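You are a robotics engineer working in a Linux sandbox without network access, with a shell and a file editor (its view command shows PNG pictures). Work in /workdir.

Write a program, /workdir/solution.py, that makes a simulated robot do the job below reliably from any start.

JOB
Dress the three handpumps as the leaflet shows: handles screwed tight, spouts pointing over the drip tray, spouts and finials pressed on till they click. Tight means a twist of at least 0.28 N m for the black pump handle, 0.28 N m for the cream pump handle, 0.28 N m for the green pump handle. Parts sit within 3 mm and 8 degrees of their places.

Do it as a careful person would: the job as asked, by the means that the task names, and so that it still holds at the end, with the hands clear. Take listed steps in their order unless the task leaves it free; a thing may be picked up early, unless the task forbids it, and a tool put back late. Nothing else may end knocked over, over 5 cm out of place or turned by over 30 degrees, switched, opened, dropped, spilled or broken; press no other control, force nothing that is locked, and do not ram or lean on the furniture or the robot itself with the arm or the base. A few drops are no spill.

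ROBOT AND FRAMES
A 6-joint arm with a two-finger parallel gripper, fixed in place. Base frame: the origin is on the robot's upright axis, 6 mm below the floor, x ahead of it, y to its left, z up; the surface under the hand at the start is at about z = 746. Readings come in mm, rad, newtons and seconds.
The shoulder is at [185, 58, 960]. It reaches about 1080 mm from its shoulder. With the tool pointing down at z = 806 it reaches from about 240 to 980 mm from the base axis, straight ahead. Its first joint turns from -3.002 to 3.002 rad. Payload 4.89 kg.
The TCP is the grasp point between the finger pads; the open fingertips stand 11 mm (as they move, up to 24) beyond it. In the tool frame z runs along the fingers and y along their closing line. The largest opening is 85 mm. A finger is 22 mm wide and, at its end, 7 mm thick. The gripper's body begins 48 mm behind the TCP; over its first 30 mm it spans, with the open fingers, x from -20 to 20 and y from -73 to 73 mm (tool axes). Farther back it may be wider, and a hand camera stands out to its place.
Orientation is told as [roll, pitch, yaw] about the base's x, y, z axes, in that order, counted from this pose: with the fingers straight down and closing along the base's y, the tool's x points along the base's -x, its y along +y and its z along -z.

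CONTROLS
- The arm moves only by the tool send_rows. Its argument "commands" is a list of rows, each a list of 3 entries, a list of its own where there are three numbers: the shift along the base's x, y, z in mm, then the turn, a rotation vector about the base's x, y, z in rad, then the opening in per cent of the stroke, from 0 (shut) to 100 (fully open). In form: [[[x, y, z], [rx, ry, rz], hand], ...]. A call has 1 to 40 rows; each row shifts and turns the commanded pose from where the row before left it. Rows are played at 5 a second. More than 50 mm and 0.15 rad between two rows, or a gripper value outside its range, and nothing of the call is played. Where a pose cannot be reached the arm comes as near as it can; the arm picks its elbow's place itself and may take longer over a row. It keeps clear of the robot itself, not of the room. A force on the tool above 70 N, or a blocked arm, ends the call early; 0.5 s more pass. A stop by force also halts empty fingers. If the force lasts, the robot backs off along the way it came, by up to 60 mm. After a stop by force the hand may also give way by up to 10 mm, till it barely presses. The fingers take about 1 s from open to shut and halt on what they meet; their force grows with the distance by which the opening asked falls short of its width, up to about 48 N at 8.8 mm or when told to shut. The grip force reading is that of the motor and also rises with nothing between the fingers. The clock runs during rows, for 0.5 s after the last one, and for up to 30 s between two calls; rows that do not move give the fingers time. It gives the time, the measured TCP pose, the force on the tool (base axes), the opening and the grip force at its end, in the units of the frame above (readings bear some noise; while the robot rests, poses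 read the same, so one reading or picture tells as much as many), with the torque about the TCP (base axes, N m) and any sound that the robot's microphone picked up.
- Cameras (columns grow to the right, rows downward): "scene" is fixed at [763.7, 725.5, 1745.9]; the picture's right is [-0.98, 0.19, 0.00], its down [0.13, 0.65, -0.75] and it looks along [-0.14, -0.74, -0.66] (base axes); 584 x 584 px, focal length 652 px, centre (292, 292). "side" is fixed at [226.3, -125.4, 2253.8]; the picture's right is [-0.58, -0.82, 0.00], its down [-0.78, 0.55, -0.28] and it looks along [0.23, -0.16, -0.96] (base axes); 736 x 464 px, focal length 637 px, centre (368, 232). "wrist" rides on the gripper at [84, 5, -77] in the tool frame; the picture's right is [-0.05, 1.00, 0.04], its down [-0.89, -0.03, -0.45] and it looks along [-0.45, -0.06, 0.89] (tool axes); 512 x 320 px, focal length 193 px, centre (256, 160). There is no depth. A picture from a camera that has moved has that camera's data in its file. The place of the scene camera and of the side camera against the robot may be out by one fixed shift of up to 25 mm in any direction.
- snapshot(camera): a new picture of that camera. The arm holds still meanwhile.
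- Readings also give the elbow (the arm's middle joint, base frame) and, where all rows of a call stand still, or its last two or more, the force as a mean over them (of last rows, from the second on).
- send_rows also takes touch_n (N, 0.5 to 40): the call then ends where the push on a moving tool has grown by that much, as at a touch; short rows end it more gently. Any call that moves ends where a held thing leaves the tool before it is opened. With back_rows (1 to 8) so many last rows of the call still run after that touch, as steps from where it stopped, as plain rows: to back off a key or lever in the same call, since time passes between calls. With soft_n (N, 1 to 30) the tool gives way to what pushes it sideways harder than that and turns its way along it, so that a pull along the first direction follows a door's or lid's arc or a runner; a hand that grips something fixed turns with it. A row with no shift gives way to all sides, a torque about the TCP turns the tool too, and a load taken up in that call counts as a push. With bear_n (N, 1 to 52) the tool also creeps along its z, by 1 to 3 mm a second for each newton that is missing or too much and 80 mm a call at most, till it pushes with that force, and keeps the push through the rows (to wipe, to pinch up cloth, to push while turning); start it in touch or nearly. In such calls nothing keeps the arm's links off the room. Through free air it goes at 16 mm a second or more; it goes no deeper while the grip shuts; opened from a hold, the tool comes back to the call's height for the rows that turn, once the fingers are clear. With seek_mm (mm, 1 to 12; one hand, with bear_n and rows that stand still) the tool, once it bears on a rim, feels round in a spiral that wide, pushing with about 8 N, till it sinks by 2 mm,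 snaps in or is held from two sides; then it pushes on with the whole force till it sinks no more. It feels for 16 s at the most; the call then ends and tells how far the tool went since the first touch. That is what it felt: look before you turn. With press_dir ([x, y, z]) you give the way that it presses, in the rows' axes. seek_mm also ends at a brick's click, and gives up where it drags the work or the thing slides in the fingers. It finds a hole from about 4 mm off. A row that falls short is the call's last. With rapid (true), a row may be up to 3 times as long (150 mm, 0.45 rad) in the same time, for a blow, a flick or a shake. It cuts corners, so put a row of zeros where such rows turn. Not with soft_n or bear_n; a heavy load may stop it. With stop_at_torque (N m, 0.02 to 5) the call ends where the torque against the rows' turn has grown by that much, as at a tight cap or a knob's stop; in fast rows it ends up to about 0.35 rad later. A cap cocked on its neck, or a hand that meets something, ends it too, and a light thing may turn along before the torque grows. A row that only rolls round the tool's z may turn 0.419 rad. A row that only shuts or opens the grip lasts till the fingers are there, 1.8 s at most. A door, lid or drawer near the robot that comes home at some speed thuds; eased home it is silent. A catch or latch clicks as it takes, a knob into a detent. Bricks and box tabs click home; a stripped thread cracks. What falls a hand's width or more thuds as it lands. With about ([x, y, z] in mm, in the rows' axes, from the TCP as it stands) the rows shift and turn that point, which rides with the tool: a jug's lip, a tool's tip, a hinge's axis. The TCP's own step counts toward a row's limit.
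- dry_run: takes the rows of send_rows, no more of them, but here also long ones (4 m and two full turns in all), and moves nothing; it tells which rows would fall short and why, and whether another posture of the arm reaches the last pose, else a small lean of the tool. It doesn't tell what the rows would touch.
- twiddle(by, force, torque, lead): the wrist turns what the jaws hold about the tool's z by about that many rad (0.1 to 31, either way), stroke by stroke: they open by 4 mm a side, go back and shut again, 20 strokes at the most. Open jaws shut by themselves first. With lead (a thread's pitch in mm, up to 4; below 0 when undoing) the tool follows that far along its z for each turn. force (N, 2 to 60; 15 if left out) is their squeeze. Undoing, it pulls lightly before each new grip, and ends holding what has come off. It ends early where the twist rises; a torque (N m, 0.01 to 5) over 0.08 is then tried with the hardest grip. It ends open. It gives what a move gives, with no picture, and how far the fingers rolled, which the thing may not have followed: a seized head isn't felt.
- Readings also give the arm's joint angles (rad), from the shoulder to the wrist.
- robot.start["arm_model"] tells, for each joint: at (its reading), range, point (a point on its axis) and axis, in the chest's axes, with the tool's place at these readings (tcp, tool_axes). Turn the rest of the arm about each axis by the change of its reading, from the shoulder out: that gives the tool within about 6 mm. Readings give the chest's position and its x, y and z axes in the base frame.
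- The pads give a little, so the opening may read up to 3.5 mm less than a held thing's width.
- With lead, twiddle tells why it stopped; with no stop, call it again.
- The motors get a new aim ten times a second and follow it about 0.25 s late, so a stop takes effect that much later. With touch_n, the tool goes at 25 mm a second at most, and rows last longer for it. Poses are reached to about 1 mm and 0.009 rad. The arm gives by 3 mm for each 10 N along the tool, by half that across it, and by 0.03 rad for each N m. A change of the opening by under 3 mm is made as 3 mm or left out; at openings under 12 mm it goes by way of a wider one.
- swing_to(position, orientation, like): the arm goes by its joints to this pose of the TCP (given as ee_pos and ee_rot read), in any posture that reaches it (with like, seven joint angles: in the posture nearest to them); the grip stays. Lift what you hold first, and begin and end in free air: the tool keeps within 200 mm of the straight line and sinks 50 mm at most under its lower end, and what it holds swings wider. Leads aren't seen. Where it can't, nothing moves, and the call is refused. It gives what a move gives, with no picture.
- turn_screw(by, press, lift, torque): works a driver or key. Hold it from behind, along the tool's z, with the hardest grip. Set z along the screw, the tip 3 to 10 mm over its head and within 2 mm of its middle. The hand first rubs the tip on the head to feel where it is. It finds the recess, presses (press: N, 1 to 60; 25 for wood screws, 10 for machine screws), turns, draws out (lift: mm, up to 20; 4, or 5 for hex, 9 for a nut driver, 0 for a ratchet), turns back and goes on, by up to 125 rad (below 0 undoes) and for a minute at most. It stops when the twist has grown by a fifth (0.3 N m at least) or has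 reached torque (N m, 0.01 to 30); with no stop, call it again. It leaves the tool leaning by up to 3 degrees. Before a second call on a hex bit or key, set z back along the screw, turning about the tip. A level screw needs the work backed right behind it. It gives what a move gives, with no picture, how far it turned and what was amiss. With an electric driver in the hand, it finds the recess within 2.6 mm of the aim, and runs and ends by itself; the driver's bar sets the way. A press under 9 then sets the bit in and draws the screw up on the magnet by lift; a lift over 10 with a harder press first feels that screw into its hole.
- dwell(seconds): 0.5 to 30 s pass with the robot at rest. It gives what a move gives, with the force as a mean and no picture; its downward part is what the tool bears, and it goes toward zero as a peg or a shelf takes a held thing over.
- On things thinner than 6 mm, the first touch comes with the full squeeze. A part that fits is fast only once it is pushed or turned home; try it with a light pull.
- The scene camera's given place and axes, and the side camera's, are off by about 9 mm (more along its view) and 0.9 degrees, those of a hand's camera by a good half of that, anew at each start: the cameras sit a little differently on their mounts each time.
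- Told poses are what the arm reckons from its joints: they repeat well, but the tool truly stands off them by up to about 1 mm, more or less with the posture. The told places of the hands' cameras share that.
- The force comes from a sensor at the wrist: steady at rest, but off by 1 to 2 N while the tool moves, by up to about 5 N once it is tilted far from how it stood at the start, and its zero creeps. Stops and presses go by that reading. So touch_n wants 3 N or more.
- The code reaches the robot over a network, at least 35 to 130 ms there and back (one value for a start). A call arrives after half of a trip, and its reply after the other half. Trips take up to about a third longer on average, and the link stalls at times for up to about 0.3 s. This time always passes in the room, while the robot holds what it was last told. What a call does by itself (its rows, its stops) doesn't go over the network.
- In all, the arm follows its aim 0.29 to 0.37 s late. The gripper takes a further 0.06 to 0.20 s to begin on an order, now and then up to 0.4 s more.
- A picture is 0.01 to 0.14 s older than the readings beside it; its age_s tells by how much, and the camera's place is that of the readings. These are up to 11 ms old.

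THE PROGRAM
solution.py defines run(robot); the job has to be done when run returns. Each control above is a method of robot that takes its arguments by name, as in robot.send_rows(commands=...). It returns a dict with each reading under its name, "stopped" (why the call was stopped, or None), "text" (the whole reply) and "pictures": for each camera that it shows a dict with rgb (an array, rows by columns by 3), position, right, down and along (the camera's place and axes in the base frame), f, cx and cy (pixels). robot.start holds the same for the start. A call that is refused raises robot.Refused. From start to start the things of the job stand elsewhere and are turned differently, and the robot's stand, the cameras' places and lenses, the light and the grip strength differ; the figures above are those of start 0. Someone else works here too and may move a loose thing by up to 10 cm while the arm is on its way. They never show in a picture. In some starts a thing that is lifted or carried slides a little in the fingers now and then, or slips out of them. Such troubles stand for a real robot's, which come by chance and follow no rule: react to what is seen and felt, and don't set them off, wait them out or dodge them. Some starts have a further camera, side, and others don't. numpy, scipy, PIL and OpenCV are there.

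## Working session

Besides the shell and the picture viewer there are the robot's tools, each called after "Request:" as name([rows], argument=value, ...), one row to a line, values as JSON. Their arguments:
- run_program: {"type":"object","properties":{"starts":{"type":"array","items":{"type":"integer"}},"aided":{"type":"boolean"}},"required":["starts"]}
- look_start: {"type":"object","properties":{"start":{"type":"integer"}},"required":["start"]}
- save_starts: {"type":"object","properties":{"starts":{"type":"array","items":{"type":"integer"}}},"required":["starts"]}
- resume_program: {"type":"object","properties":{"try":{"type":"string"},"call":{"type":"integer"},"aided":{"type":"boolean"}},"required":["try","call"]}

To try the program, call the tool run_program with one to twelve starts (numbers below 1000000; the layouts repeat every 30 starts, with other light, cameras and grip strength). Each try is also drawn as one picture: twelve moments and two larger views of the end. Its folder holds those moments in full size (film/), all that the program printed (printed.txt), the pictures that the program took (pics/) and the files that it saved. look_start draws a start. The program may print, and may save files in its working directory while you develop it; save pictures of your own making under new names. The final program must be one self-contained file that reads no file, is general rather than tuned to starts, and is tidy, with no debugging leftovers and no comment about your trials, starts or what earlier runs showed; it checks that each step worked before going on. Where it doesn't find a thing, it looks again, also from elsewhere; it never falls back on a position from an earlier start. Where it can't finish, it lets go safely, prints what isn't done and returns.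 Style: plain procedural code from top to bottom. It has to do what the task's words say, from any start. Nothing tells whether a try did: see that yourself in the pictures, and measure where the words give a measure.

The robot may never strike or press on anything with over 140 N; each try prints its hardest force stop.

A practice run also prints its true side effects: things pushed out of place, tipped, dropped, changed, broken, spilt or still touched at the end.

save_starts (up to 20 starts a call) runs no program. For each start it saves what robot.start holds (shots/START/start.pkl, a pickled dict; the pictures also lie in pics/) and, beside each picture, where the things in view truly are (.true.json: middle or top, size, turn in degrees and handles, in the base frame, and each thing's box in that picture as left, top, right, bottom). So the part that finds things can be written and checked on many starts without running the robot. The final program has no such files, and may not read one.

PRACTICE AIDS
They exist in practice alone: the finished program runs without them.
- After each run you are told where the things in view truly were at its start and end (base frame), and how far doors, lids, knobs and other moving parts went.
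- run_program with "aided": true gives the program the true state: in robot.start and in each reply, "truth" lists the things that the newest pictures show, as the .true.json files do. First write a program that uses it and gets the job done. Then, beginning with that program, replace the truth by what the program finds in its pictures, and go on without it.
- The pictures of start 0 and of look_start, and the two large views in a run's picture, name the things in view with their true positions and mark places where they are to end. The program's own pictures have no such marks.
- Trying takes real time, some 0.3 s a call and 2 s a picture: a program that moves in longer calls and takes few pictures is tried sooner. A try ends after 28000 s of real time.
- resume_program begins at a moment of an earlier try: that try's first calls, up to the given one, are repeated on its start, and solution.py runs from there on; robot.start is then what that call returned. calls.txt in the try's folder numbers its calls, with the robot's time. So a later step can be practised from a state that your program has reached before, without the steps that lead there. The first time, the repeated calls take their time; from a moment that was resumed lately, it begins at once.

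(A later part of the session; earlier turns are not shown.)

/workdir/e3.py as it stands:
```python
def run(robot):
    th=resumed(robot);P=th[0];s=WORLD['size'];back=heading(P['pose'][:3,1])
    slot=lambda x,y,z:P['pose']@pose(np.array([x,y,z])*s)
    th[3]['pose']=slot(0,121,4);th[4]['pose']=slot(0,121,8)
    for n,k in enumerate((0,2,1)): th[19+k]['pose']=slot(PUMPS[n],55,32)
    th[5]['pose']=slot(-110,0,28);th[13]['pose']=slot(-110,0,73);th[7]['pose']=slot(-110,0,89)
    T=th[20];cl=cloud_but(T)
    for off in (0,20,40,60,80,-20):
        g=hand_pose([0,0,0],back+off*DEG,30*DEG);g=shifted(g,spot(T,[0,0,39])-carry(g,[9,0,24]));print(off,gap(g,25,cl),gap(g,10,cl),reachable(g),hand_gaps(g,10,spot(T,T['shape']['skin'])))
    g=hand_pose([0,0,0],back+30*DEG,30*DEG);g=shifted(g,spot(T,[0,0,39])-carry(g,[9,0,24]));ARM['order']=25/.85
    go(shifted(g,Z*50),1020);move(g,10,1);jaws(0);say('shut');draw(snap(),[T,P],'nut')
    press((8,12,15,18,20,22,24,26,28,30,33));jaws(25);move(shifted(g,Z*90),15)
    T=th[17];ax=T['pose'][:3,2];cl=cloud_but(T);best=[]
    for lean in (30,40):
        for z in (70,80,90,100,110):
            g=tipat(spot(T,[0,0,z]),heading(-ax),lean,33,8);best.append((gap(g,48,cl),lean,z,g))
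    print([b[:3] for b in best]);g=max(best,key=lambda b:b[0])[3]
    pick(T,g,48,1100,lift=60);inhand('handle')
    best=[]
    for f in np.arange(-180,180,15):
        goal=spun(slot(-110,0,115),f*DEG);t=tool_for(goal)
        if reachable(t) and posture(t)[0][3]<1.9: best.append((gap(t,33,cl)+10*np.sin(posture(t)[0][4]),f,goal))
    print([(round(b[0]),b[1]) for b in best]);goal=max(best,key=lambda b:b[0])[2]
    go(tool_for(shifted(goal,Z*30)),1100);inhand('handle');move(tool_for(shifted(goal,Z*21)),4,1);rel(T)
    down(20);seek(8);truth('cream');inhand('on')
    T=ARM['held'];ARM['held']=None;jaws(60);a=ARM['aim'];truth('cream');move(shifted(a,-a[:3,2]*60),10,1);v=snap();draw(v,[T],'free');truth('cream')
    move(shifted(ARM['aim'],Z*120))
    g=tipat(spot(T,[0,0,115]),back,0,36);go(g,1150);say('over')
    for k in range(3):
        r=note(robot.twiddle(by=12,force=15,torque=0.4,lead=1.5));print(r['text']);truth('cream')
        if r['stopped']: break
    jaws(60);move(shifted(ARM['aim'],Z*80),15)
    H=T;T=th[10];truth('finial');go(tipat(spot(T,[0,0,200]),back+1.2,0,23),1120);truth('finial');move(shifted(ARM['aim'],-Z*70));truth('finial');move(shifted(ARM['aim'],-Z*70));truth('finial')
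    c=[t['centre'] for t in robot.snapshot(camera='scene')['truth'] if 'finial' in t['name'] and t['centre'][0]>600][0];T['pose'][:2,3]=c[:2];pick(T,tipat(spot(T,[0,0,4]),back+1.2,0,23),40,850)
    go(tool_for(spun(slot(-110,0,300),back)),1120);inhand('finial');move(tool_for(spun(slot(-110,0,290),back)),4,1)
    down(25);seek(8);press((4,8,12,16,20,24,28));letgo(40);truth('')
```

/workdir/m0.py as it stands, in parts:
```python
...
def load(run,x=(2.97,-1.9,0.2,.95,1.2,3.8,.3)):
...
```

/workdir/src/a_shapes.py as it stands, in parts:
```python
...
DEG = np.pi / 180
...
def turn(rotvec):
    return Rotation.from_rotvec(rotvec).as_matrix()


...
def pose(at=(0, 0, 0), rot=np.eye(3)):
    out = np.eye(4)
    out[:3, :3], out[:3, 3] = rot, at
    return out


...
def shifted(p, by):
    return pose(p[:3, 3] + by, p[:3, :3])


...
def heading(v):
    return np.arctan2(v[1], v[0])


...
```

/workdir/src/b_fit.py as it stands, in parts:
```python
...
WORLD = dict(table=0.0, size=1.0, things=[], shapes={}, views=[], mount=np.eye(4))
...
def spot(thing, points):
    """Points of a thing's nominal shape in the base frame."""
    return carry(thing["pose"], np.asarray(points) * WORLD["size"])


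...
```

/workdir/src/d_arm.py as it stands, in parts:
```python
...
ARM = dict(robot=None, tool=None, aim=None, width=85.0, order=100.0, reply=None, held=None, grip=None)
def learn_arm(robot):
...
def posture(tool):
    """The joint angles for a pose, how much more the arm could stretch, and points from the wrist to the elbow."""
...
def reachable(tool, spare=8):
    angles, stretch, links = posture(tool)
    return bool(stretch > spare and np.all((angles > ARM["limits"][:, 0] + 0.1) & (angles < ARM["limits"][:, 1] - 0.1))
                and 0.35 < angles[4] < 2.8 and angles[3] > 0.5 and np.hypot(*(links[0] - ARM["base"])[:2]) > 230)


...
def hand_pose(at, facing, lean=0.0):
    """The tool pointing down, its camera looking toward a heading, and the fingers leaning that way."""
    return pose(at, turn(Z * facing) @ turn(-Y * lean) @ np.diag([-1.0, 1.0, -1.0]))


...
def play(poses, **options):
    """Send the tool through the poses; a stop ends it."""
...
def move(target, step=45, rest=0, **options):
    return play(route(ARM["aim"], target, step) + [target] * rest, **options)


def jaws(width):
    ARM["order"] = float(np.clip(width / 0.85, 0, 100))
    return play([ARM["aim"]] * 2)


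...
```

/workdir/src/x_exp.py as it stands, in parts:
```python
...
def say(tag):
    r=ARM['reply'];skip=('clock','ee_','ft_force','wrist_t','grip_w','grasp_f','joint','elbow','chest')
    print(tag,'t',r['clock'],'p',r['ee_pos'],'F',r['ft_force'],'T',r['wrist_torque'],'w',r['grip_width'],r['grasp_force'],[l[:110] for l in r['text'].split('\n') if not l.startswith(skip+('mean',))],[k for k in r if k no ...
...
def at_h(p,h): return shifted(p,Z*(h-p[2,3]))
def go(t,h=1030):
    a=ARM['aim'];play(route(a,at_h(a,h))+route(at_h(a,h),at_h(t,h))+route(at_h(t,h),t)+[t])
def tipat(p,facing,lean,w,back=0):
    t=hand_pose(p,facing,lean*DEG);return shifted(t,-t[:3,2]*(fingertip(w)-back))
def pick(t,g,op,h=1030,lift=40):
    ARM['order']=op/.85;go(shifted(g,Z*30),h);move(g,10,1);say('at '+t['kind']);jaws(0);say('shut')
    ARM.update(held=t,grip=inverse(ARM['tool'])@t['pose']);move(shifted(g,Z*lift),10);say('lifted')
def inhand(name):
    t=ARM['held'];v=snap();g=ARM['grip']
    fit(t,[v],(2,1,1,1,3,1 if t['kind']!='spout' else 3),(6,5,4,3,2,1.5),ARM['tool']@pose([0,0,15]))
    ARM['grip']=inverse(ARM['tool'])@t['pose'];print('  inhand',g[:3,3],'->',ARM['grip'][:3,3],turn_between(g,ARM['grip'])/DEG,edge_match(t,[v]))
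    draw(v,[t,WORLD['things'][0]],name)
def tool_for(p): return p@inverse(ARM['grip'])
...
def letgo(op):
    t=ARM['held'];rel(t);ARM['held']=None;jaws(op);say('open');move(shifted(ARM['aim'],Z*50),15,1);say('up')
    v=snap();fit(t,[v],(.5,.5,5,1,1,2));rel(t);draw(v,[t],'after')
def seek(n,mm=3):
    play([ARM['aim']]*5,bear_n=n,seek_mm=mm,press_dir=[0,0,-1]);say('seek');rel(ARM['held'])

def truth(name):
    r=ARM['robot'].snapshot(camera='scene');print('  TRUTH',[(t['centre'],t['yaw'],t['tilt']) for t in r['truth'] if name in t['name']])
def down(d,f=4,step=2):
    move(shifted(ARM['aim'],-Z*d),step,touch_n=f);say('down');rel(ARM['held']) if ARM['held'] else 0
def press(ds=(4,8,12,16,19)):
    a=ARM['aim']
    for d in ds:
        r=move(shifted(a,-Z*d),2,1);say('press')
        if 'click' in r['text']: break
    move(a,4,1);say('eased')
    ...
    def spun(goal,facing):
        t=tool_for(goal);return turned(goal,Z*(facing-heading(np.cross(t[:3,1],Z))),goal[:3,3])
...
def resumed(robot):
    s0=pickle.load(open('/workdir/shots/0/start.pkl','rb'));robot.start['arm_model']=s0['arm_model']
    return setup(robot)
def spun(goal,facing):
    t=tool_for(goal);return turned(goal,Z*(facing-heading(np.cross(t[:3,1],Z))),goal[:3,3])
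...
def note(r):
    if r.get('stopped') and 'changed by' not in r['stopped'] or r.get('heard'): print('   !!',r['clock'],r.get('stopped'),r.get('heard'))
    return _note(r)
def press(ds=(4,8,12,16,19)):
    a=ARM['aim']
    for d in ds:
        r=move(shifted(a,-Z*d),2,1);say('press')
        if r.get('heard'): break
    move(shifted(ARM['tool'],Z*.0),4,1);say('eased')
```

```bash
cd /workdir
python - <<'EOF'
s=open('e3.py').read()
a=s.index("    T=th[20];cl");b=s.index("    T=th[17]")
s=s[:a]+s[b:]
s=s.replace("if reachable(t) and posture(t)[0][3]<1.9: best","if reachable(t,120): best")
s=s.replace("pick(T,g,48,1100,lift=60);inhand('handle')","""p0=T['pose']
    for k in range(3):
        pick(T,g,48,1100 if k==0 else 850,lift=60)
        if ARM['width']>20: break
        T['pose']=p0;ARM['held']=None;jaws(48)
    inhand('handle')""")
a=s.index("H=T;T=th[10]");b=s.index("    go(tool_for(spun(slot(-110,0,300)")
s=s[:a]+"T=[t for t in th[10:13] if t['pose'][0,3]<400][0];pick(T,tipat(spot(T,[0,0,4]),back,0,23),40,1120)\n"+s[b:]
open('e3.py','w').write(s)
EOF
cat src/a_shapes.py src/b_fit.py src/d_arm.py src/x_exp.py e3.py > solution.py; python -c "import solution"
```

```text
(no output)
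```

Request:
resume_program(try="006_start0", call=120, aided=true)

```text
start 0: the program ran to its end; ended at 562 s after 49 calls; force stops 0; side effects: none; picture: runs/010_start0/film.png
truly, at the start (base frame, mm): drip tray middle [467.0, -302.0, 756.0], turned 40.0 degrees; drip grid middle [458.0, -592.0, 760.0], turned -41.0 degrees; pillar collar middle [632.0, -89.0, 753.0], turned -122.0 degrees; red pump clip middle [231.0, -382.0, 781.0], turned 67.0 degrees; handle ferrule middle [662.0, 51.0, 759.0], turned 115.0 degrees; pillar collar middle [522.0, -86.0, 753.0], turned -132.0 degrees; blue pump clip middle [184.0, -548.0, 781.0], turned -93.0 degrees; handle ferrule middle [830.0, -344.0, 759.0], turned -92.0 degrees; pillar collar middle [1009.0, -313.0, 753.0], turned -149.0 degrees; yellow pump clip middle [338.0, -672.0, 781.0], turned 63.0 degrees; handle ferrule middle [756.0, -273.0, 759.0], turned -44.0 degrees; black pump handle middle [670.0, -136.0, 761.0], turned 157.0 degrees; brass finial middle [315.0, -320.0, 760.0], turned -7.0 degrees; swan neck spout middle [165.0, -645.0, 840.0], turned -127.0 degrees; cream pump handle middle [670.0, 21.0, 761.0], turned -79.0 degrees; brass finial middle [805.0, -232.0, 760.0], turned 100.0 degrees
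truly, at the end (base frame, mm): drip tray middle [626.0, -448.0, 762.0], turned -130.0 degrees; drip grid middle [625.0, -449.0, 770.0], turned -130.0 degrees; pillar collar middle [632.0, -89.0, 753.0], turned -122.0 degrees; red pump clip middle [595.0, -287.0, 852.0], turned -130.0 degrees; handle ferrule middle [662.0, 51.0, 759.0], turned 115.0 degrees; pillar collar middle [604.0, -294.0, 782.0], turned -173.0 degrees; blue pump clip middle [184.0, -548.0, 781.0], turned -93.0 degrees; handle ferrule middle [830.0, -344.0, 759.0], turned -92.0 degrees; pillar collar middle [1009.0, -313.0, 753.0], turned -149.0 degrees; yellow pump clip middle [338.0, -672.0, 781.0], turned 63.0 degrees; handle ferrule middle [604.0, -295.0, 846.0], turned -112.0 degrees; black pump handle middle [670.0, -136.0, 761.0], turned 157.0 degrees; brass finial middle [249.0, -345.0, 760.0], turned -7.0 degrees; swan neck spout middle [670.0, -346.0, 856.0], turned -125.0 degrees; cream pump handle middle [605.0, -294.0, 938.0], turned 21.0 degrees; brass finial middle [805.0, -232.0, 760.0], turned 100.0 degrees
.01] w 40.3 0.0 [] []
shut t 518.5 p [315.1, -318.7, 773.3] F [-0.5, -0.3, 0.9] T [0.02, -0.07, 0.0] w 0.0 35.1 [] []
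lifted t 520.1 p [315.6, -318.4, 813.4] F [-0.6, -0.3, 0.2] T [0.02, -0.07, -0.03] w 0.0 35.1 [] []
  inhand [-0.43  0.35 27.  ] -> [-0.43  0.35 27.  ] [-0. -0.  0.] (0.0, 0.0)
down t 528.0 p [604.1, -293.0, 1040.3] F [-0.8, 0.6, 3.5] T [-0.06, -0.09, 0.0] w 0.0 34.8 ['stopped in row 8: the force on the tool changed by as much as was asked; the commanded pose now lies on the ro'] ['stopped in row 8']
  rel finial [-110.03   -0.11  280.07] [  0.     0.   130.43]
seek t 545.2 p [602.3, -294.4, 1040.3] F [0.7, 0.7, 8.7] T [-0.03, 0.0, -0.02] w 0.0 35.0 ['the tool went since the first touch: [-2.0, -1.3, 0.1]'] []
  rel finial [-107.74   -0.44  280.07] [  0.31  -0.33 130.43]
press t 546.7 p [602.9, -294.5, 1040.3] F [0.1, 1.0, 14.6] T [0.07, -0.04, -0.01] w 0.0 38.0 [] []
press t 548.1 p [603.0, -294.9, 1040.2] F [0.2, 2.1, 23.2] T [-0.01, -0.06, -0.01] w 0.0 37.7 [] []
press t 549.6 p [602.5, -294.4, 1040.2] F [0.5, 2.4, 31.4] T [0.04, -0.02, 0.01] w 0.0 37.8 [] []
press t 551.0 p [602.6, -294.5, 1040.2] F [0.3, 2.9, 39.7] T [0.06, -0.07, -0.02] w 0.0 38.1 [] []
press t 552.5 p [603.2, -294.6, 1040.1] F [-0.7, 3.7, 47.7] T [0.09, -0.06, -0.02] w 0.0 38.6 [] []
press t 553.9 p [602.9, -294.6, 1040.1] F [0.0, 4.0, 56.1] T [0.12, -0.08, 0.0] w 0.0 37.7 [] []
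press t 555.4 p [602.9, -295.3, 1040.0] F [0.0, 4.4, 62.5] T [0.11, -0.03, -0.01] w 0.0 38.4 [] []
eased t 557.6 p [602.7, -295.7, 1040.3] F [-0.2, 0.9, 7.2] T [-0.03, -0.07, -0.01] w 0.0 37.8 [] []
  rel finial [-107.11    1.35  280.1 ] [  1.27  -1.55 130.43]
open t 559.7 p [602.7, -295.5, 1040.3] F [-0.1, 0.0, 0.3] T [-0.02, -0.01, -0.02] w 40.0 0.1 [] []
up t 561.4 p [602.1, -295.3, 1087.6] F [-0.4, -0.2, -0.7] T [0.03, -0.06, -0.01] w 40.0 0.1 [] []
  rel finial [-106.83    1.47  281.69] [  1.21  -1.71 130.37]
  TRUTH [([626.0, -448.0, 762.0], -130.0, 0), ([625.0, -449.0, 770.0], -130.0, 0), ([632.0, -89.0, 753.0], -122.0, 0), ([595.0, -287.0, 852.0], -130.0, 0), ([662.0, 51.0, 759.0], 115.0, 0), ([604.0, -294.0, 782.0], -173.0, 0), ([184.0, -548.0, 781.0], -93.0, 0), ([830.0, -344.0, 759.0], -92.0, 0), ([1009.0, -313.0, 753.0], -149.0, 0), ([338.0, -672.0, 781.0], 63.0, 0), ([604.0, -295.0, 846.0], -112.0, 0), ([670.0, -136.0, 761.0], 157.0, 87), ([249.0, -345.0, 760.0], -7.0, 0), ([670.0, -346.0, 856.0], -125.0, 3), ([605.0, -294.0, 938.0], 21.0, 1), ([805.0, -232.0, 760.0], 100.0, 0)]
```

```bash
cd /workdir && grep -v -E "^(chest|elbow|joint a|ee_rot|mean f|grasp_f)" runs/010_start0/printed.txt | head -55 | cut -c1-260
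```

```text
[(np.float64(-3.4917125701904297), 30, 70), (np.float64(-3.4917125701904297), 30, 80), (np.float64(-3.214282989501953), 30, 90), (np.float64(-0.35016822814941406), 30, 100), (np.float64(7.924257278442383), 30, 110), (np.float64(-7.509635925292969), 40, 70), (n
at handle t 307.4 p [702.9, 22.7, 777.4] F [-1.7, -0.2, 0.6] T [0.03, -0.23, 0.03] w 48.4 0.0 [] ['stopped', 'text', 'clock', 'ee_pos', 'ee_rot', 'ft_force', 'wrist_torque', 'grip_width', 'grasp_force', 'joint angles', 'elbow', "joints allow a turn about the t
shut t 309.0 p [702.9, 22.8, 777.6] F [-1.9, 0.1, 1.6] T [0.03, -0.21, 0.03] w 35.6 47.7 [] ['mean force']
lifted t 311.1 p [703.6, 22.4, 837.2] F [-2.1, -0.5, -1.3] T [0.03, -0.28, -0.03] w 35.6 47.9 [] []
  inhand [-87.08  -0.09  73.15] -> [-83.95   1.    71.05] [-0.12  0.32 -0.18] (np.float64(0.5667871136962512), np.float64(320.9002435669387))
[(42, np.int64(-180)), (41, np.int64(-165)), (41, np.int64(-150)), (41, np.int64(-135)), (42, np.int64(-120)), (41, np.int64(-105)), (42, np.int64(30)), (41, np.int64(45)), (41, np.int64(60)), (41, np.int64(75)), (41, np.int64(90)), (43, np.int64(105)), (44, n
  inhand [-83.95   1.    71.05] -> [-81.65   1.04  71.01] [0.1  0.68 0.14] (np.float64(0.5197126004834028), np.float64(305.99168560912887))
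  rel handle [-109.07    0.66  138.15] [  0.31  -0.3  -13.5 ]
down t 326.7 p [599.2, -282.4, 972.6] F [-0.5, 0.7, 0.0] T [-0.18, 0.0, -0.08] w 35.6 48.0 ['stopped in row 9: the force on the tool changed by as much as was asked; the commanded pose now lies on the ro'] ['stopped in row 9']
  rel handle [-109.5     0.15  124.62] [ -0.02   0.07 -13.47]
seek t 344.0 p [600.3, -283.1, 972.6] F [-3.0, 2.8, 6.6] T [-0.04, 0.04, 0.0] w 35.6 47.8 ['the tool went since the first touch: [1.2, -1.5, 0.1]'] ['the tool went since the first touch']
  rel handle [-109.69    1.39  124.61] [ -0.08   0.09 -13.64]
  TRUTH [([606.0, -295.0, 938.0], -78.0, 1)]
  inhand [-81.65   1.04  71.01] -> [-80.53   1.91  70.91] [-0.17  0.41 -0.32] (np.float64(0.5588954152848903), np.float64(290.0647871548571))
  TRUTH [([605.0, -294.0, 938.0], -77.0, 0)]
  TRUTH [([605.0, -294.0, 938.0], -77.0, 0)]
over t 356.4 p [606.0, -295.5, 996.7] F [0.1, -0.1, 0.4] T [0.0, 0.03, -0.01] w 60.5 0.0 [] []
clock: 400.6
ee_pos: [605.8, -293.2, 996.5]
ft_force: [-0.4, -0.1, -0.2]
wrist_torque: [-0.02, -0.04, -0.02]
grip_width: 51.1
fingers rolled: 12.008
strokes: 5
  TRUTH [([604.0, -295.0, 938.0], -43.0, 0)]
clock: 453.7
ee_pos: [606.1, -293.4, 998.3]
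ft_force: [0.0, 0.0, 0.8]
wrist_torque: [-0.01, -0.01, -0.02]
grip_width: 51.1
fingers rolled: 12.008
strokes: 5
  TRUTH [([605.0, -294.0, 938.0], -11.0, 0)]
clock: 506.8
ee_pos: [604.5, -294.3, 999.7]
ft_force: [-0.2, 0.0, 0.4]
wrist_torque: [-0.02, -0.02, 0.0]
grip_width: 51.1
fingers rolled: 12.008
strokes: 5
  TRUTH [([605.0, -294.0, 938.0], 21.0, 0)]
at finial t 516.8 p [315.2, -318.7, 773.3] F [-0.5, -0.2, 0.7] T [0.01, -0.06, -0.01] w 40.3 0.0 [] []
shut t 518.5 p [315.1, -318.7, 773.3] F [-0.5, -0.3, 0.9] T [0.02, -0.07, 0.0] w 0.0 35.1 [] []
lifted t 520.1 p [315.6, -318.4, 813.4] F [-0.6, -0.3, 0.2] T [0.02, -0.07, -0.03] w 0.0 35.1 [] []
  inhand [-0.43  0.35 27.  ] -> [-0.43  0.35 27.  ] [-0. -0.  0.] (0.0, 0.0)
down t 528.0 p [604.1, -293.0, 1040.3] F [-0.8, 0.6, 3.5] T [-0.06, -0.09, 0.0] w 0.0 34.8 ['stopped in row 8: the force on the tool changed by as much as was asked; the commanded pose now lies on the ro'] ['stopped in row 8']
  rel finial [-110.03   -0.11  280.07] [  0.     0.   130.43]
seek t 545.2 p [602.3, -294.4, 1040.3] F [0.7, 0.7, 8.7] T [-0.03, 0.0, -0.02] w 0.0 35.0 ['the tool went since the first touch: [-2.0, -1.3, 0.1]'] []
  rel finial [-107.74   -0.44  280.07] [  0.31  -0.33 130.43]
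press t 546.7 p [602.9, -294.5, 1040.3] F [0.1, 1.0, 14.6] T [0.07, -0.04, -0.01] w 0.0 38.0 [] []
press t 548.1 p [603.0, -294.9, 1040.2] F [0.2, 2.1, 23.2] T [-0.01, -0.06, -0.01] w 0.0 37.7 [] []
press t 549.6 p [602.5, -294.4, 1040.2] F [0.5, 2.4, 31.4] T [0.04, -0.02, 0.01] w 0.0 37.8 [] []
press t 551.0 p [602.6, -294.5, 1040.2] F [0.3, 2.9, 39.7] T [0.06, -0.07, -0.02] w 0.0 38.1 [] []
press t 552.5 p [603.2, -294.6, 1040.1] F [-0.7, 3.7, 47.7] T [0.09, -0.06, -0.02] w 0.0 38.6 [] []
press t 553.9 p [602.9, -294.6, 1040.1] F [0.0, 4.0, 56.1] T [0.12, -0.08, 0.0] w 0.0 37.7 [] []
```

```bash
cd /workdir && sed -n 138,150p runs/010_start0/calls.txt; python - <<'EOF'
import cv2,glob
print(sorted(glob.glob('runs/004_start0/pics/*.png'))[:3], len(glob.glob('runs/003_start0/pics/*.png')))
EOF
ls v
```

```text
138 348.9 s snapshot
139 350.1 s send_rows
140 356.4 s send_rows
141 400.6 s twiddle
142 400.6 s snapshot
143 453.7 s twiddle
144 453.7 s snapshot
145 506.8 s twiddle
146 506.8 s snapshot
147 508.2 s send_rows
148 510.1 s send_rows
149 515.2 s send_rows
150 516.8 s send_rows
['runs/004_start0/pics/000_scene.png', 'runs/004_start0/pics/000_side.png', 'runs/004_start0/pics/000_wrist.png'] 30
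a.png
b.png
b0.png
b1.png
o0.png
o1.png
o2.png
o3.png
o4.png
```

```bash
cd /workdir && cat > e5.py <<'EOF'
def roll(by,step=.3,**o):
    a=ARM['aim'];n=int(abs(by)/step)+1
    return play([a@pose(rot=turn(Z*by*k/n)) for k in range(1,n+1)],**o)
def run(robot):
    th=resumed(robot);P=th[0];s=WORLD['size'];back=heading(P['pose'][:3,1])
    slot=lambda x,y,z:P['pose']@pose(np.array([x,y,z])*s)
    a=hand_pose([*slot(-110,0,0)[:2,3],997],back);move(a,4)
    roll(-2.8-posture(a)[0][5],.4);jaws(0);say('shut');truth('cream')
    for f,by in ((6,5.5),(6,-5.5),(20,5.5),(20,-5.5)):
        play([ARM['aim']]*5,bear_n=f);say('bear')
        for k in range(3):
            roll(by/3,.2,bear_n=f,stop_at_torque=.4);say('roll')
        truth('cream')
EOF
cat src/a_shapes.py src/b_fit.py src/d_arm.py src/x_exp.py e5.py > solution.py; python -c "import solution"
```

```text
(no output)
```

Request:
resume_program(try="010_start0", call=140, aided=true)

```text
start 0: the program ran to its end; ended at 402 s after 24 calls; force stops 0; side effects: pull handle1 is still touched; picture: runs/011_start0/film.png
truly, at the start (base frame, mm): drip tray middle [467.0, -302.0, 756.0], turned 40.0 degrees; drip grid middle [458.0, -592.0, 760.0], turned -41.0 degrees; pillar collar middle [632.0, -89.0, 753.0], turned -122.0 degrees; red pump clip middle [231.0, -382.0, 781.0], turned 67.0 degrees; handle ferrule middle [662.0, 51.0, 759.0], turned 115.0 degrees; pillar collar middle [522.0, -86.0, 753.0], turned -132.0 degrees; blue pump clip middle [184.0, -548.0, 781.0], turned -93.0 degrees; handle ferrule middle [830.0, -344.0, 759.0], turned -92.0 degrees; pillar collar middle [1009.0, -313.0, 753.0], turned -149.0 degrees; yellow pump clip middle [338.0, -672.0, 781.0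], turned 63.0 degrees; handle ferrule middle [756.0, -273.0, 759.0], turned -44.0 degrees; black pump handle middle [670.0, -136.0, 761.0], turned 157.0 degrees; brass finial middle [315.0, -320.0, 760.0], turned -7.0 degrees; swan neck spout middle [165.0, -645.0, 840.0], turned -127.0 degrees; cream pump handle middle [670.0, 21.0, 761.0], turned -79.0 degrees; brass finial middle [805.0, -232.0, 760.0], turned 100.0 degrees
truly, at the end (base frame, mm): drip tray middle [626.0, -448.0, 762.0], turned -130.0 degrees; drip grid middle [625.0, -449.0, 770.0], turned -130.0 degrees; pillar collar middle [632.0, -89.0, 753.0], turned -122.0 degrees; red pump clip middle [595.0, -287.0, 852.0], turned -129.0 degrees; handle ferrule middle [662.0, 51.0, 759.0], turned 115.0 degrees; pillar collar middle [604.0, -294.0, 782.0], turned -173.0 degrees; blue pump clip middle [184.0, -548.0, 781.0], turned -93.0 degrees; handle ferrule middle [830.0, -344.0, 759.0], turned -92.0 degrees; pillar collar middle [1009.0, -313.0, 753.0], turned -149.0 degrees; yellow pump clip middle [338.0, -672.0, 781.0], turned 63.0 degrees; handle ferrule middle [605.0, -294.0, 846.0], turned -110.0 degrees; black pump handle middle [670.0, -136.0, 761.0], turned 157.0 degrees; brass finial middle [315.0, -320.0, 760.0], turned -7.0 degrees; swan neck spout middle [670.0, -346.0, 856.0], turned -125.0 degrees; cream pump handle middle [605.0, -295.0, 938.0], turned -77.0 degrees; brass finial middle [805.0, -232.0, 760.0], turned 100.0 degrees
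shut t 362.2 p [605.3, -293.7, 996.6] F [-0.5, -0.4, 1.0] T [0.04, -0.08, -0.02] w 36.0 47.5 [] ['stopped', 'text', 'clock', 'ee_pos', 'ee_rot', 'ft_force', 'mean force', 'wrist_torque', 'grip_width', 'grasp_force', 'joint angles', 'elbow', "joints allow a turn about the tool's z of", 'chest position', 'chest axes', 'truth', 'pictures']
  TRUTH [([605.0, -294.0, 938.0], -77.0, 0)]
bear t 363.9 p [605.3, -293.8, 996.6] F [-0.7, -0.1, 5.1] T [0.07, -0.02, -0.03] w 36.0 47.4 [] []
roll t 366.6 p [605.2, -293.8, 996.6] F [-0.5, 0.9, 5.4] T [0.15, 0.05, 0.02] w 36.0 48.1 [] []
roll t 369.2 p [605.9, -293.9, 996.7] F [0.1, 0.9, 4.5] T [0.01, -0.21, 0.0] w 36.0 47.7 [] []
roll t 371.9 p [605.0, -294.7, 996.6] F [0.0, -0.6, 7.0] T [-0.3, -0.02, -0.01] w 36.0 47.7 [] []
  TRUTH [([604.0, -295.0, 938.0], -32.0, 0)]
bear t 373.6 p [605.2, -294.4, 996.6] F [0.1, -1.4, 4.4] T [-0.32, 0.05, -0.03] w 36.0 47.6 [] []
roll t 376.2 p [605.6, -294.2, 996.8] F [1.6, -0.4, 4.7] T [-0.13, -0.27, -0.04] w 36.0 47.3 [] []
roll t 378.9 p [605.1, -293.6, 996.6] F [0.0, 0.6, 5.1] T [0.16, 0.0, -0.05] w 36.0 48.0 [] []
roll t 381.5 p [605.8, -294.2, 996.7] F [0.3, 0.4, 5.2] T [0.02, -0.23, -0.02] w 36.0 47.6 [] []
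  TRUTH [([605.0, -295.0, 938.0], -77.0, 1)]
bear t 383.2 p [605.7, -294.5, 996.7] F [-1.4, 1.1, 20.0] T [0.19, -0.04, -0.03] w 36.0 48.2 [] []
roll t 386.1 p [604.9, -294.1, 996.5] F [-2.1, 1.6, 18.2] T [0.11, 0.09, 0.06] w 36.0 47.6 [] []
roll t 388.7 p [604.9, -293.8, 996.4] F [-2.6, 2.1, 20.9] T [0.17, 0.11, 0.07] w 36.0 48.0 [] []
roll t 391.4 p [605.4, -293.9, 996.2] F [-2.5, 1.0, 20.6] T [0.17, 0.03, 0.12] w 36.0 47.7 [] []
  TRUTH [([605.0, -295.0, 938.0], -31.0, 0)]
bear t 393.1 p [605.3, -293.9, 996.1] F [-2.3, 1.5, 20.7] T [0.15, 0.02, 0.06] w 36.0 48.4 [] []
roll t 396.1 p [604.7, -293.3, 996.0] F [-1.3, 1.0, 18.7] T [0.19, -0.15, -0.1] w 36.0 48.2 [] []
roll t 398.9 p [605.1, -292.7, 995.9] F [-1.3, 3.0, 19.1] T [0.51, 0.0, -0.1] w 36.0 47.1 [] []
roll t 401.6 p [604.6, -294.0, 995.5] F [-2.7, -0.1, 18.1] T [0.02, 0.1, -0.13] w 36.0 47.4 [] []
  TRUTH [([605.0, -295.0, 938.0], -77.0, 0)]
```

```bash
cd /workdir && head -12 runs/011_start0/printed.txt | cut -c1-160
```

```text
shut t 362.2 p [605.3, -293.7, 996.6] F [-0.5, -0.4, 1.0] T [0.04, -0.08, -0.02] w 36.0 47.5 [] ['stopped', 'text', 'clock', 'ee_pos', 'ee_rot', 'ft_force', 'me
  TRUTH [([605.0, -294.0, 938.0], -77.0, 0)]
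bear t 363.9 p [605.3, -293.8, 996.6] F [-0.7, -0.1, 5.1] T [0.07, -0.02, -0.03] w 36.0 47.4 [] []
roll t 366.6 p [605.2, -293.8, 996.6] F [-0.5, 0.9, 5.4] T [0.15, 0.05, 0.02] w 36.0 48.1 [] []
roll t 369.2 p [605.9, -293.9, 996.7] F [0.1, 0.9, 4.5] T [0.01, -0.21, 0.0] w 36.0 47.7 [] []
roll t 371.9 p [605.0, -294.7, 996.6] F [0.0, -0.6, 7.0] T [-0.3, -0.02, -0.01] w 36.0 47.7 [] []
  TRUTH [([604.0, -295.0, 938.0], -32.0, 0)]
bear t 373.6 p [605.2, -294.4, 996.6] F [0.1, -1.4, 4.4] T [-0.32, 0.05, -0.03] w 36.0 47.6 [] []
roll t 376.2 p [605.6, -294.2, 996.8] F [1.6, -0.4, 4.7] T [-0.13, -0.27, -0.04] w 36.0 47.3 [] []
roll t 378.9 p [605.1, -293.6, 996.6] F [0.0, 0.6, 5.1] T [0.16, 0.0, -0.05] w 36.0 48.0 [] []
roll t 381.5 p [605.8, -294.2, 996.7] F [0.3, 0.4, 5.2] T [0.02, -0.23, -0.02] w 36.0 47.6 [] []
  TRUTH [([605.0, -295.0, 938.0], -77.0, 1)]
```

```bash
cd /workdir && sed -n '1,/^def run/p' e5.py | sed '$d' >> src/x_exp.py && cat > e5.py <<'EOF'
def run(robot):
    th=resumed(robot);P=th[0];s=WORLD['size'];back=heading(P['pose'][:3,1])
    slot=lambda x,y,z:P['pose']@pose(np.array([x,y,z])*s)
    a=hand_pose([*slot(-110,0,0)[:2,3],997],back);move(a,4)
    roll(-2.8-posture(a)[0][5],.4);jaws(0);say('shut');a=ARM['aim']
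    d=slot(0,0,0)[:3,3]-slot(-110,0,0)[:3,3]
    move(shifted(a,Z*35),8);move(shifted(a,Z*35+d));move(shifted(a,Z*18+d),5,1);down(30);truth('cream')
    for n in range(5):
        play([ARM['aim']]*3,bear_n=6);say('bear')
        for k in range(3):
            r=roll(5.4/3,.15,bear_n=6,stop_at_torque=.4);say('roll')
            if r['stopped']: break
        truth('cream')
        if r['stopped']: break
        jaws(55);roll(-5.4,.4);jaws(0)
    r=note(robot.twiddle(by=3,force=40,torque=0.45));print(r['text']);truth('cream')
    jaws(60);move(shifted(ARM['aim'],Z*100),15)
    T=th[10];g=tipat(spot(T,[0,0,4]),back+1.2,0,23);ARM['order']=50;go(g,1120)
    c=[t['centre'] for t in robot.snapshot(camera='scene')['truth'] if 'finial' in t['name'] and t['centre'][0]>600][0];T['pose'][:2,3]=c[:2]
    pick(T,tipat(spot(T,[0,0,4]),back+1.2,0,23),40,850)
    go(tool_for(spun(slot(0,0,300),back)),1120);inhand('finial');move(tool_for(spun(slot(0,0,287),back)),4,1)
    down(25);seek(8);press((4,8,12,16,20,24,28));letgo(40);truth('finial');truth('cream')
EOF
cat src/a_shapes.py src/b_fit.py src/d_arm.py src/x_exp.py e5.py > solution.py; python -c "import solution"
```

```text
(no output)
```

Request:
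resume_program(try="010_start0", call=140, aided=true)

```text
start 0: the program ran to its end; ended at 500 s after 69 calls; force stops 0; side effects: none; picture: runs/012_start0/film.png
truly, at the start (base frame, mm): drip tray middle [467.0, -302.0, 756.0], turned 40.0 degrees; drip grid middle [458.0, -592.0, 760.0], turned -41.0 degrees; pillar collar middle [632.0, -89.0, 753.0], turned -122.0 degrees; red pump clip middle [231.0, -382.0, 781.0], turned 67.0 degrees; handle ferrule middle [662.0, 51.0, 759.0], turned 115.0 degrees; pillar collar middle [522.0, -86.0, 753.0], turned -132.0 degrees; blue pump clip middle [184.0, -548.0, 781.0], turned -93.0 degrees; handle ferrule middle [830.0, -344.0, 759.0], turned -92.0 degrees; pillar collar middle [1009.0, -313.0, 753.0], turned -149.0 degrees; yellow pump clip middle [338.0, -672.0, 781.0], turned 63.0 degrees; handle ferrule middle [756.0, -273.0, 759.0], turned -44.0 degrees; black pump handle middle [670.0, -136.0, 761.0], turned 157.0 degrees; brass finial middle [315.0, -320.0, 760.0], turned -7.0 degrees; swan neck spout middle [165.0, -645.0, 840.0], turned -127.0 degrees; cream pump handle middle [670.0, 21.0, 761.0], turned -79.0 degrees; brass finial middle [805.0, -232.0, 760.0], turned 100.0 degrees
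truly, at the end (base frame, mm): drip tray middle [626.0, -448.0, 762.0], turned -130.0 degrees; drip grid middle [625.0, -449.0, 770.0], turned -130.0 degrees; pillar collar middle [632.0, -89.0, 753.0], turned -122.0 degrees; red pump clip middle [595.0, -287.0, 852.0], turned -130.0 degrees; handle ferrule middle [662.0, 51.0, 759.0], turned 115.0 degrees; pillar collar middle [604.0, -294.0, 782.0], turned -173.0 degrees; blue pump clip middle [184.0, -548.0, 781.0], turned -93.0 degrees; handle ferrule middle [830.0, -344.0, 759.0], turned -92.0 degrees; pillar collar middle [1009.0, -313.0, 753.0], turned -149.0 degrees; yellow pump clip middle [338.0, -672.0, 781.0], turned 63.0 degrees; handle ferrule middle [605.0, -294.0, 846.0], turned -110.0 degrees; black pump handle middle [670.0, -136.0, 761.0], turned 157.0 degrees; brass finial middle [315.0, -320.0, 760.0], turned -7.0 degrees; swan neck spout middle [670.0, -346.0, 856.0], turned -125.0 degrees; cream pump handle middle [537.0, -374.0, 938.0], turned 5.0 degrees; brass finial middle [537.0, -374.0, 1021.0], turned 29.0 degrees
[-0.895, 0.286, 0.0, 1.651, 1.955, 1.553, -0.585]
elbow: [140.9, -89.0, 1368.1]
chest position: [0.1, 0.0, 960.1]
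chest axes: [[1.0, 0.0, 0.0], [0.0, 1.0, 0.0], [0.0, 0.0, 1.0]]
fingers rolled: 0.105
strokes: 2
stopped: the twist at the wrist rose to the torque asked for
  TRUTH [([537.0, -374.0, 938.0], 5.0, 0)]
at finial t 472.5 p [740.2, -256.3, 773.4] F [0.4, 0.0, 0.4] T [0.0, 0.05, -0.03] w 39.6 0.1 [] []
shut t 474.1 p [740.2, -256.3, 773.6] F [0.0, -0.1, 0.8] T [-0.01, 0.0, -0.02] w 23.6 47.7 [] []
lifted t 475.8 p [740.1, -256.3, 813.6] F [-0.5, 0.0, -0.7] T [-0.03, -0.04, -0.03] w 23.6 48.2 [] []
  inhand [ 0.03  0.3  27.3 ] -> [ 0.83  0.69 27.45] [-0.06  0.19 -0.01] (np.float64(0.6842322227160326), np.float64(55.33191630766401))
down t 484.1 p [537.3, -374.2, 1035.8] F [0.0, -0.3, 0.8] T [0.05, 0.01, -0.02] w 23.6 48.1 ['stopped in row 8: the force on the tool changed by as much as was asked; the commanded pose now lies on the ro'] ['stopped in row 8']
  rel finial [ -0.16  -0.08 274.87] [-0.09 -0.01 59.37]
   !! 489.2 stopped in row 5: it sank and bears again, or is held from two sides; the commanded pose is now the measured one None
seek t 489.2 p [536.5, -373.4, 1035.7] F [0.7, -0.9, 1.5] T [-0.01, -0.07, -0.02] w 23.6 47.9 ['the tool went since the first touch: [-0.9, 0.7, 0.2]', 'stopped in row 5: it sank and bears again, or is held from two sides; the commanded pose is now the measured o'] ['the tool went since the first touch']
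  rel finial [ -0.35  -0.89 274.76] [ 0.67 -0.25 59.49]
press t 490.7 p [536.6, -373.6, 1035.5] F [-0.2, 0.1, 9.2] T [0.04, 0.02, -0.02] w 23.6 48.1 [] []
press t 492.1 p [536.7, -373.9, 1035.5] F [-0.5, 1.0, 15.2] T [0.01, 0.04, -0.02] w 23.6 47.9 [] []
press t 493.6 p [536.8, -374.3, 1035.3] F [-0.9, 1.3, 23.3] T [0.08, -0.01, -0.03] w 23.6 47.9 [] []
   !! 495.0 None snap
press t 495.0 p [536.5, -373.7, 1034.4] F [0.8, 2.1, 29.4] T [0.05, -0.02, -0.05] w 23.6 47.9 ['heard: snap'] ['heard']
eased t 496.7 p [536.6, -373.7, 1034.4] F [3.3, -0.9, -1.9] T [-0.12, -0.07, -0.03] w 23.6 48.3 [] []
  rel finial [ -0.14  -0.32 273.4 ] [ 1.16 -0.6  59.49]
open t 498.6 p [536.7, -373.7, 1034.4] F [-0.4, 0.2, 0.1] T [-0.05, -0.06, -0.03] w 39.6 0.0 [] []
up t 500.2 p [535.8, -373.5, 1084.8] F [-0.1, -0.3, -0.1] T [0.05, 0.01, -0.02] w 39.6 0.0 [] []
  rel finial [ -0.47  -0.19 273.19] [ 1.35 -0.45 59.44]
  TRUTH [([315.0, -320.0, 760.0], -7.0, 0), ([537.0, -374.0, 1021.0], 29.0, 0)]
  TRUTH [([537.0, -374.0, 938.0], 5.0, 0)]
```

```bash
cd /workdir && grep -v -E "^(chest|elbow|joint a|ee_rot|mean f|grasp_f)" runs/012_start0/printed.txt | head -32 | cut -c1-200
```

```text
shut t 362.2 p [605.3, -293.7, 996.6] F [-0.4, 0.0, 0.7] T [-0.01, -0.06, -0.01] w 36.0 47.6 [] ['stopped', 'text', 'clock', 'ee_pos', 'ee_rot', 'ft_force', 'mean force', 'wrist_torque', 'grip_width',
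down t 369.0 p [537.2, -373.9, 1002.2] F [-0.4, 0.0, 0.9] T [0.05, 0.0, -0.01] w 36.0 48.0 ['stopped in row 9: the force on the tool changed by as much as was asked; the commanded pose now lies on the
  TRUTH [([537.0, -374.0, 943.0], -77.0, 0)]
bear t 370.3 p [537.2, -373.9, 1002.2] F [-0.7, 0.1, 5.5] T [0.11, -0.01, -0.01] w 36.0 47.8 [] []
roll t 373.6 p [536.8, -373.7, 1001.8] F [-3.4, -0.1, 3.3] T [0.38, 0.1, 0.0] w 36.0 47.5 [] []
roll t 376.8 p [537.0, -373.4, 1001.2] F [-1.8, 0.3, 3.0] T [0.12, -0.4, 0.0] w 36.0 47.7 [] []
roll t 380.1 p [537.4, -373.8, 1000.8] F [-0.7, 1.8, 4.2] T [-0.59, -0.03, 0.01] w 36.0 48.0 [] []
  TRUTH [([537.0, -374.0, 942.0], -26.0, 0)]
bear t 388.8 p [536.8, -374.5, 999.1] F [-1.3, -2.4, 6.5] T [0.01, 0.1, -0.01] w 34.4 48.2 [] []
roll t 392.0 p [536.2, -374.1, 998.7] F [-6.2, -0.5, 6.5] T [-0.5, -0.19, 0.0] w 34.4 48.1 [] []
roll t 395.4 p [536.5, -373.1, 997.7] F [-3.0, 3.6, 6.2] T [-0.21, 0.62, -0.03] w 34.4 48.2 [] []
roll t 398.6 p [537.3, -373.6, 997.3] F [-0.4, 1.7, 5.3] T [0.31, 0.22, -0.01] w 34.4 47.8 [] []
  TRUTH [([537.0, -374.0, 940.0], 26.0, 0)]
bear t 406.9 p [537.5, -374.1, 995.6] F [-1.1, 0.3, 6.7] T [0.11, -0.02, -0.01] w 36.0 47.7 [] []
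roll t 410.2 p [536.1, -373.8, 994.8] F [-4.9, 0.4, 6.0] T [0.74, 0.38, 0.0] w 36.0 48.4 [] []
roll t 413.4 p [537.2, -372.4, 994.7] F [-1.3, 2.9, 7.0] T [0.24, -0.3, 0.0] w 36.0 48.2 [] []
roll t 416.7 p [538.0, -374.4, 994.3] F [2.8, -1.8, 6.9] T [0.53, -0.12, 0.01] w 36.0 47.4 [] []
  TRUTH [([537.0, -374.0, 939.0], 76.0, 0)]
bear t 424.9 p [537.5, -373.9, 991.6] F [-0.8, 0.5, 7.2] T [0.12, -0.06, -0.04] w 35.6 47.8 [] []
roll t 428.2 p [537.4, -373.9, 991.2] F [-1.2, 2.0, 6.5] T [-0.11, -0.19, 0.0] w 35.6 47.0 [] []
roll t 431.4 p [537.2, -374.3, 990.6] F [-2.6, 1.7, 5.8] T [0.12, -0.53, 0.01] w 35.6 48.1 [] []
roll t 434.7 p [536.7, -374.1, 989.9] F [-1.1, 3.1, 6.0] T [-0.61, -0.03, 0.0] w 35.3 48.4 [] []
  TRUTH [([537.0, -374.0, 938.0], 127.0, 0)]
bear t 443.0 p [536.7, -374.4, 987.6] F [-4.3, -1.4, 6.7] T [0.1, 0.04, 0.0] w 35.3 47.9 [] []
roll t 446.2 p [536.7, -374.0, 986.9] F [-5.3, 3.0, 5.7] T [-0.43, -0.13, 0.03] w 35.3 48.3 [] []
   !! 447.7 stopped in row 5: the torque grew by the amount asked; the commanded pose is now the measured one None
roll t 447.7 p [537.2, -373.9, 986.6] F [1.4, -0.6, 0.0] T [0.19, -0.06, -0.14] w 35.6 47.6 ['stopped in row 5: the torque grew by the amount asked; the commanded pose is now the measured one'] ['stop
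  TRUTH [([537.0, -374.0, 938.0], 7.0, 0)]
   !! 461.1 the twist at the wrist rose to the torque asked for None
clock: 461.1
ee_pos: [537.0, -373.9, 986.6]
ft_force: [-0.3, 0.0, 0.4]
```

```bash
cd /workdir
python - <<'EOF'
import pickle,json,glob,numpy as np
np.set_printoptions(suppress=True,precision=0,linewidth=200)
for k in range(30):
    s=pickle.load(open(f'shots/{k}/start.pkl','rb'));c=s['pictures']['scene'];p=np.array(c['position']);a=np.array(c['along']);h=p+a*(740-p[2])/a[2]
    tr={}
    for f in glob.glob(f'shots/{k}/pics/*.true.json'):
        j=json.load(open(f));j=j if isinstance(j,list) else j['things']
        for t in j: tr[tuple(t.get('centre') or t.get('middle'))]=t['name']
    P=np.array(list(tr))-[60,0,0];az=np.degrees(np.arctan2(P[:,1],P[:,0]));r=np.hypot(P[:,0],P[:,1]);e=np.array(s['ee_pos'])
    print(k,e,s['ee_rot'],'az0 %.0f cam %.0f r%.0f'%(np.degrees(np.arctan2(e[1],e[0]-60)),np.degrees(np.arctan2(h[1],h[0]-60)),np.hypot(h[1],h[0]-60)),'az %.0f..%.0f r %.0f..%.0f'%(az.min(),az.max(),r.min(),r.max()))
EOF
```

```text
0 [ 414. -443. 1112.] [0.0, 0.0, 0.0] az0 -51 cam -39 r627 az -81..5 r 409..999
1 [ 285. -449. 1147.] [0.0, 0.0, 0.0] az0 -63 cam -45 r634 az -89..-13 r 472..962
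2 [ 287. -481. 1129.] [0.0, 0.002, 0.0] az0 -65 cam -49 r770 az -86..-12 r 486..979
3 [  43. -545. 1126.] [0.0, 0.0, 0.0] az0 -92 cam -58 r723 az -97..-19 r 411..976
4 [ 552.  104. 1059.] [-0.001, -0.002, 0.002] az0 12 cam -32 r725 az -83..1 r 400..983
5 [ 540. -318. 1136.] [0.0, 0.0, 0.0] az0 -34 cam -42 r700 az -85..-2 r 441..890
6 [ 618.   33. 1100.] [0.0, 0.0, 0.0] az0 3 cam -47 r721 az -92..-8 r 526..962
7 [ 315. -478. 1143.] [0.0, 0.0, 0.0] az0 -62 cam -34 r591 az -82..3 r 433..956
8 [ 391. -320. 1042.] [0.002, 0.0, 0.002] az0 -44 cam -28 r581 az -65..8 r 409..916
9 [ 414. -330. 1132.] [0.0, 0.0, -0.002] az0 -43 cam -26 r688 az -75..7 r 480..1027
10 [ 557.  -61. 1100.] [0.0, 0.0, 0.002] az0 -7 cam -28 r608 az -72..14 r 477..928
11 [ 366. -266. 1118.] [0.0, 0.002, 0.004] az0 -41 cam -41 r743 az -83..-8 r 477..972
12 [ 499. -297. 1077.] [-0.002, 0.0, 0.0] az0 -34 cam -27 r601 az -78..14 r 378..870
13 [  68. -610. 1057.] [0.0, 0.0, 0.0] az0 -89 cam -56 r715 az -96..-20 r 415..1022
14 [ 165. -411. 1118.] [-0.002, 0.0, 0.0] az0 -76 cam -31 r579 az -80..7 r 451..915
15 [ 455. -369. 1129.] [0.0, 0.0, 0.0] az0 -43 cam -58 r572 az -92..-4 r 400..952
16 [ 525. -196. 1128.] [0.002, 0.0, -0.003] az0 -23 cam -49 r611 az -90..3 r 407..951
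17 [  63. -493. 1118.] [0.0, 0.0, 0.0] az0 -90 cam -44 r617 az -91..-7 r 445..977
18 [ 438. -422. 1063.] [0.0, 0.0, 0.0] az0 -48 cam -31 r629 az -83..-3 r 430..921
19 [ 576. -165. 1068.] [0.0, 0.0, 0.0] az0 -18 cam -44 r710 az -86..-13 r 426..926
20 [ 559. -112. 1078.] [0.0, 0.0, 0.0] az0 -13 cam -2 r606 az -52..40 r 399..969
21 [ 623.   32. 1116.] [-0.002, -0.002, -0.002] az0 3 cam -32 r656 az -77..9 r 399..886
22 [ 557.  -84. 1106.] [0.0, 0.0, 0.0] az0 -10 cam -36 r663 az -77..-2 r 522..994
23 [ 304. -361. 1130.] [0.002, 0.0, 0.0] az0 -56 cam -32 r616 az -68..8 r 313..1153
24 [ 436. -147. 1112.] [0.0, 0.0, 0.002] az0 -21 cam -7 r523 az -51..43 r 387..855
25 [ 162. -526. 1082.] [0.002, 0.0, 0.0] az0 -79 cam -31 r672 az -81..-2 r 465..951
26 [ 320. -448. 1040.] [0.002, 0.002, 0.0] az0 -60 cam -38 r642 az -88..-2 r 449..944
27 [ 452. -330. 1074.] [0.0, 0.0, 0.002] az0 -40 cam -43 r684 az -83..-10 r 532..979
28 [ 504.  192. 1137.] [0.0, -0.002, 0.0] az0 23 cam -35 r603 az -74..8 r 407..914
29 [ 540.  151. 1061.] [0.003, 0.002, 0.003] az0 17 cam 58 r633 az 11..84 r 457..945
```

```bash
cd /workdir && cat > e6.py <<'EOF'
def run(robot):
    learn_arm(robot);c=robot.start['pictures']['scene'];p=np.array(c['position']);a=np.array(c['along'])
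    mid=heading(p+a*(740-p[2])/a[2]-ARM['base']);shots=[]
    stops=[(740,b,90) for b in np.linspace(-48,48,7)]+[(450,b,-90) for b in np.linspace(50,-50,5)]
    move(at_h(ARM['aim'],1100))
    for r,b,f in stops:
        b=mid+b*DEG;t=hand_pose(np.r_[ARM['base'][:2]+r*np.array([np.cos(b),np.sin(b)]),1100],b+f*DEG,-15*DEG)
        move(t,rest=1);q=robot.snapshot(camera='wrist');shots.append(dict(pic=q['pictures']['wrist'],tool=ARM['tool'],width=ARM['width'],truth=q['truth']))
        if np.abs(ARM['tool']-t).max()>3: print('short',r,b,reachable(t))
    pickle.dump(shots,open('survey.pkl','wb'))
EOF
cat src/a_shapes.py src/b_fit.py src/d_arm.py src/x_exp.py e6.py > solution.py
```

```text
(no output)
```

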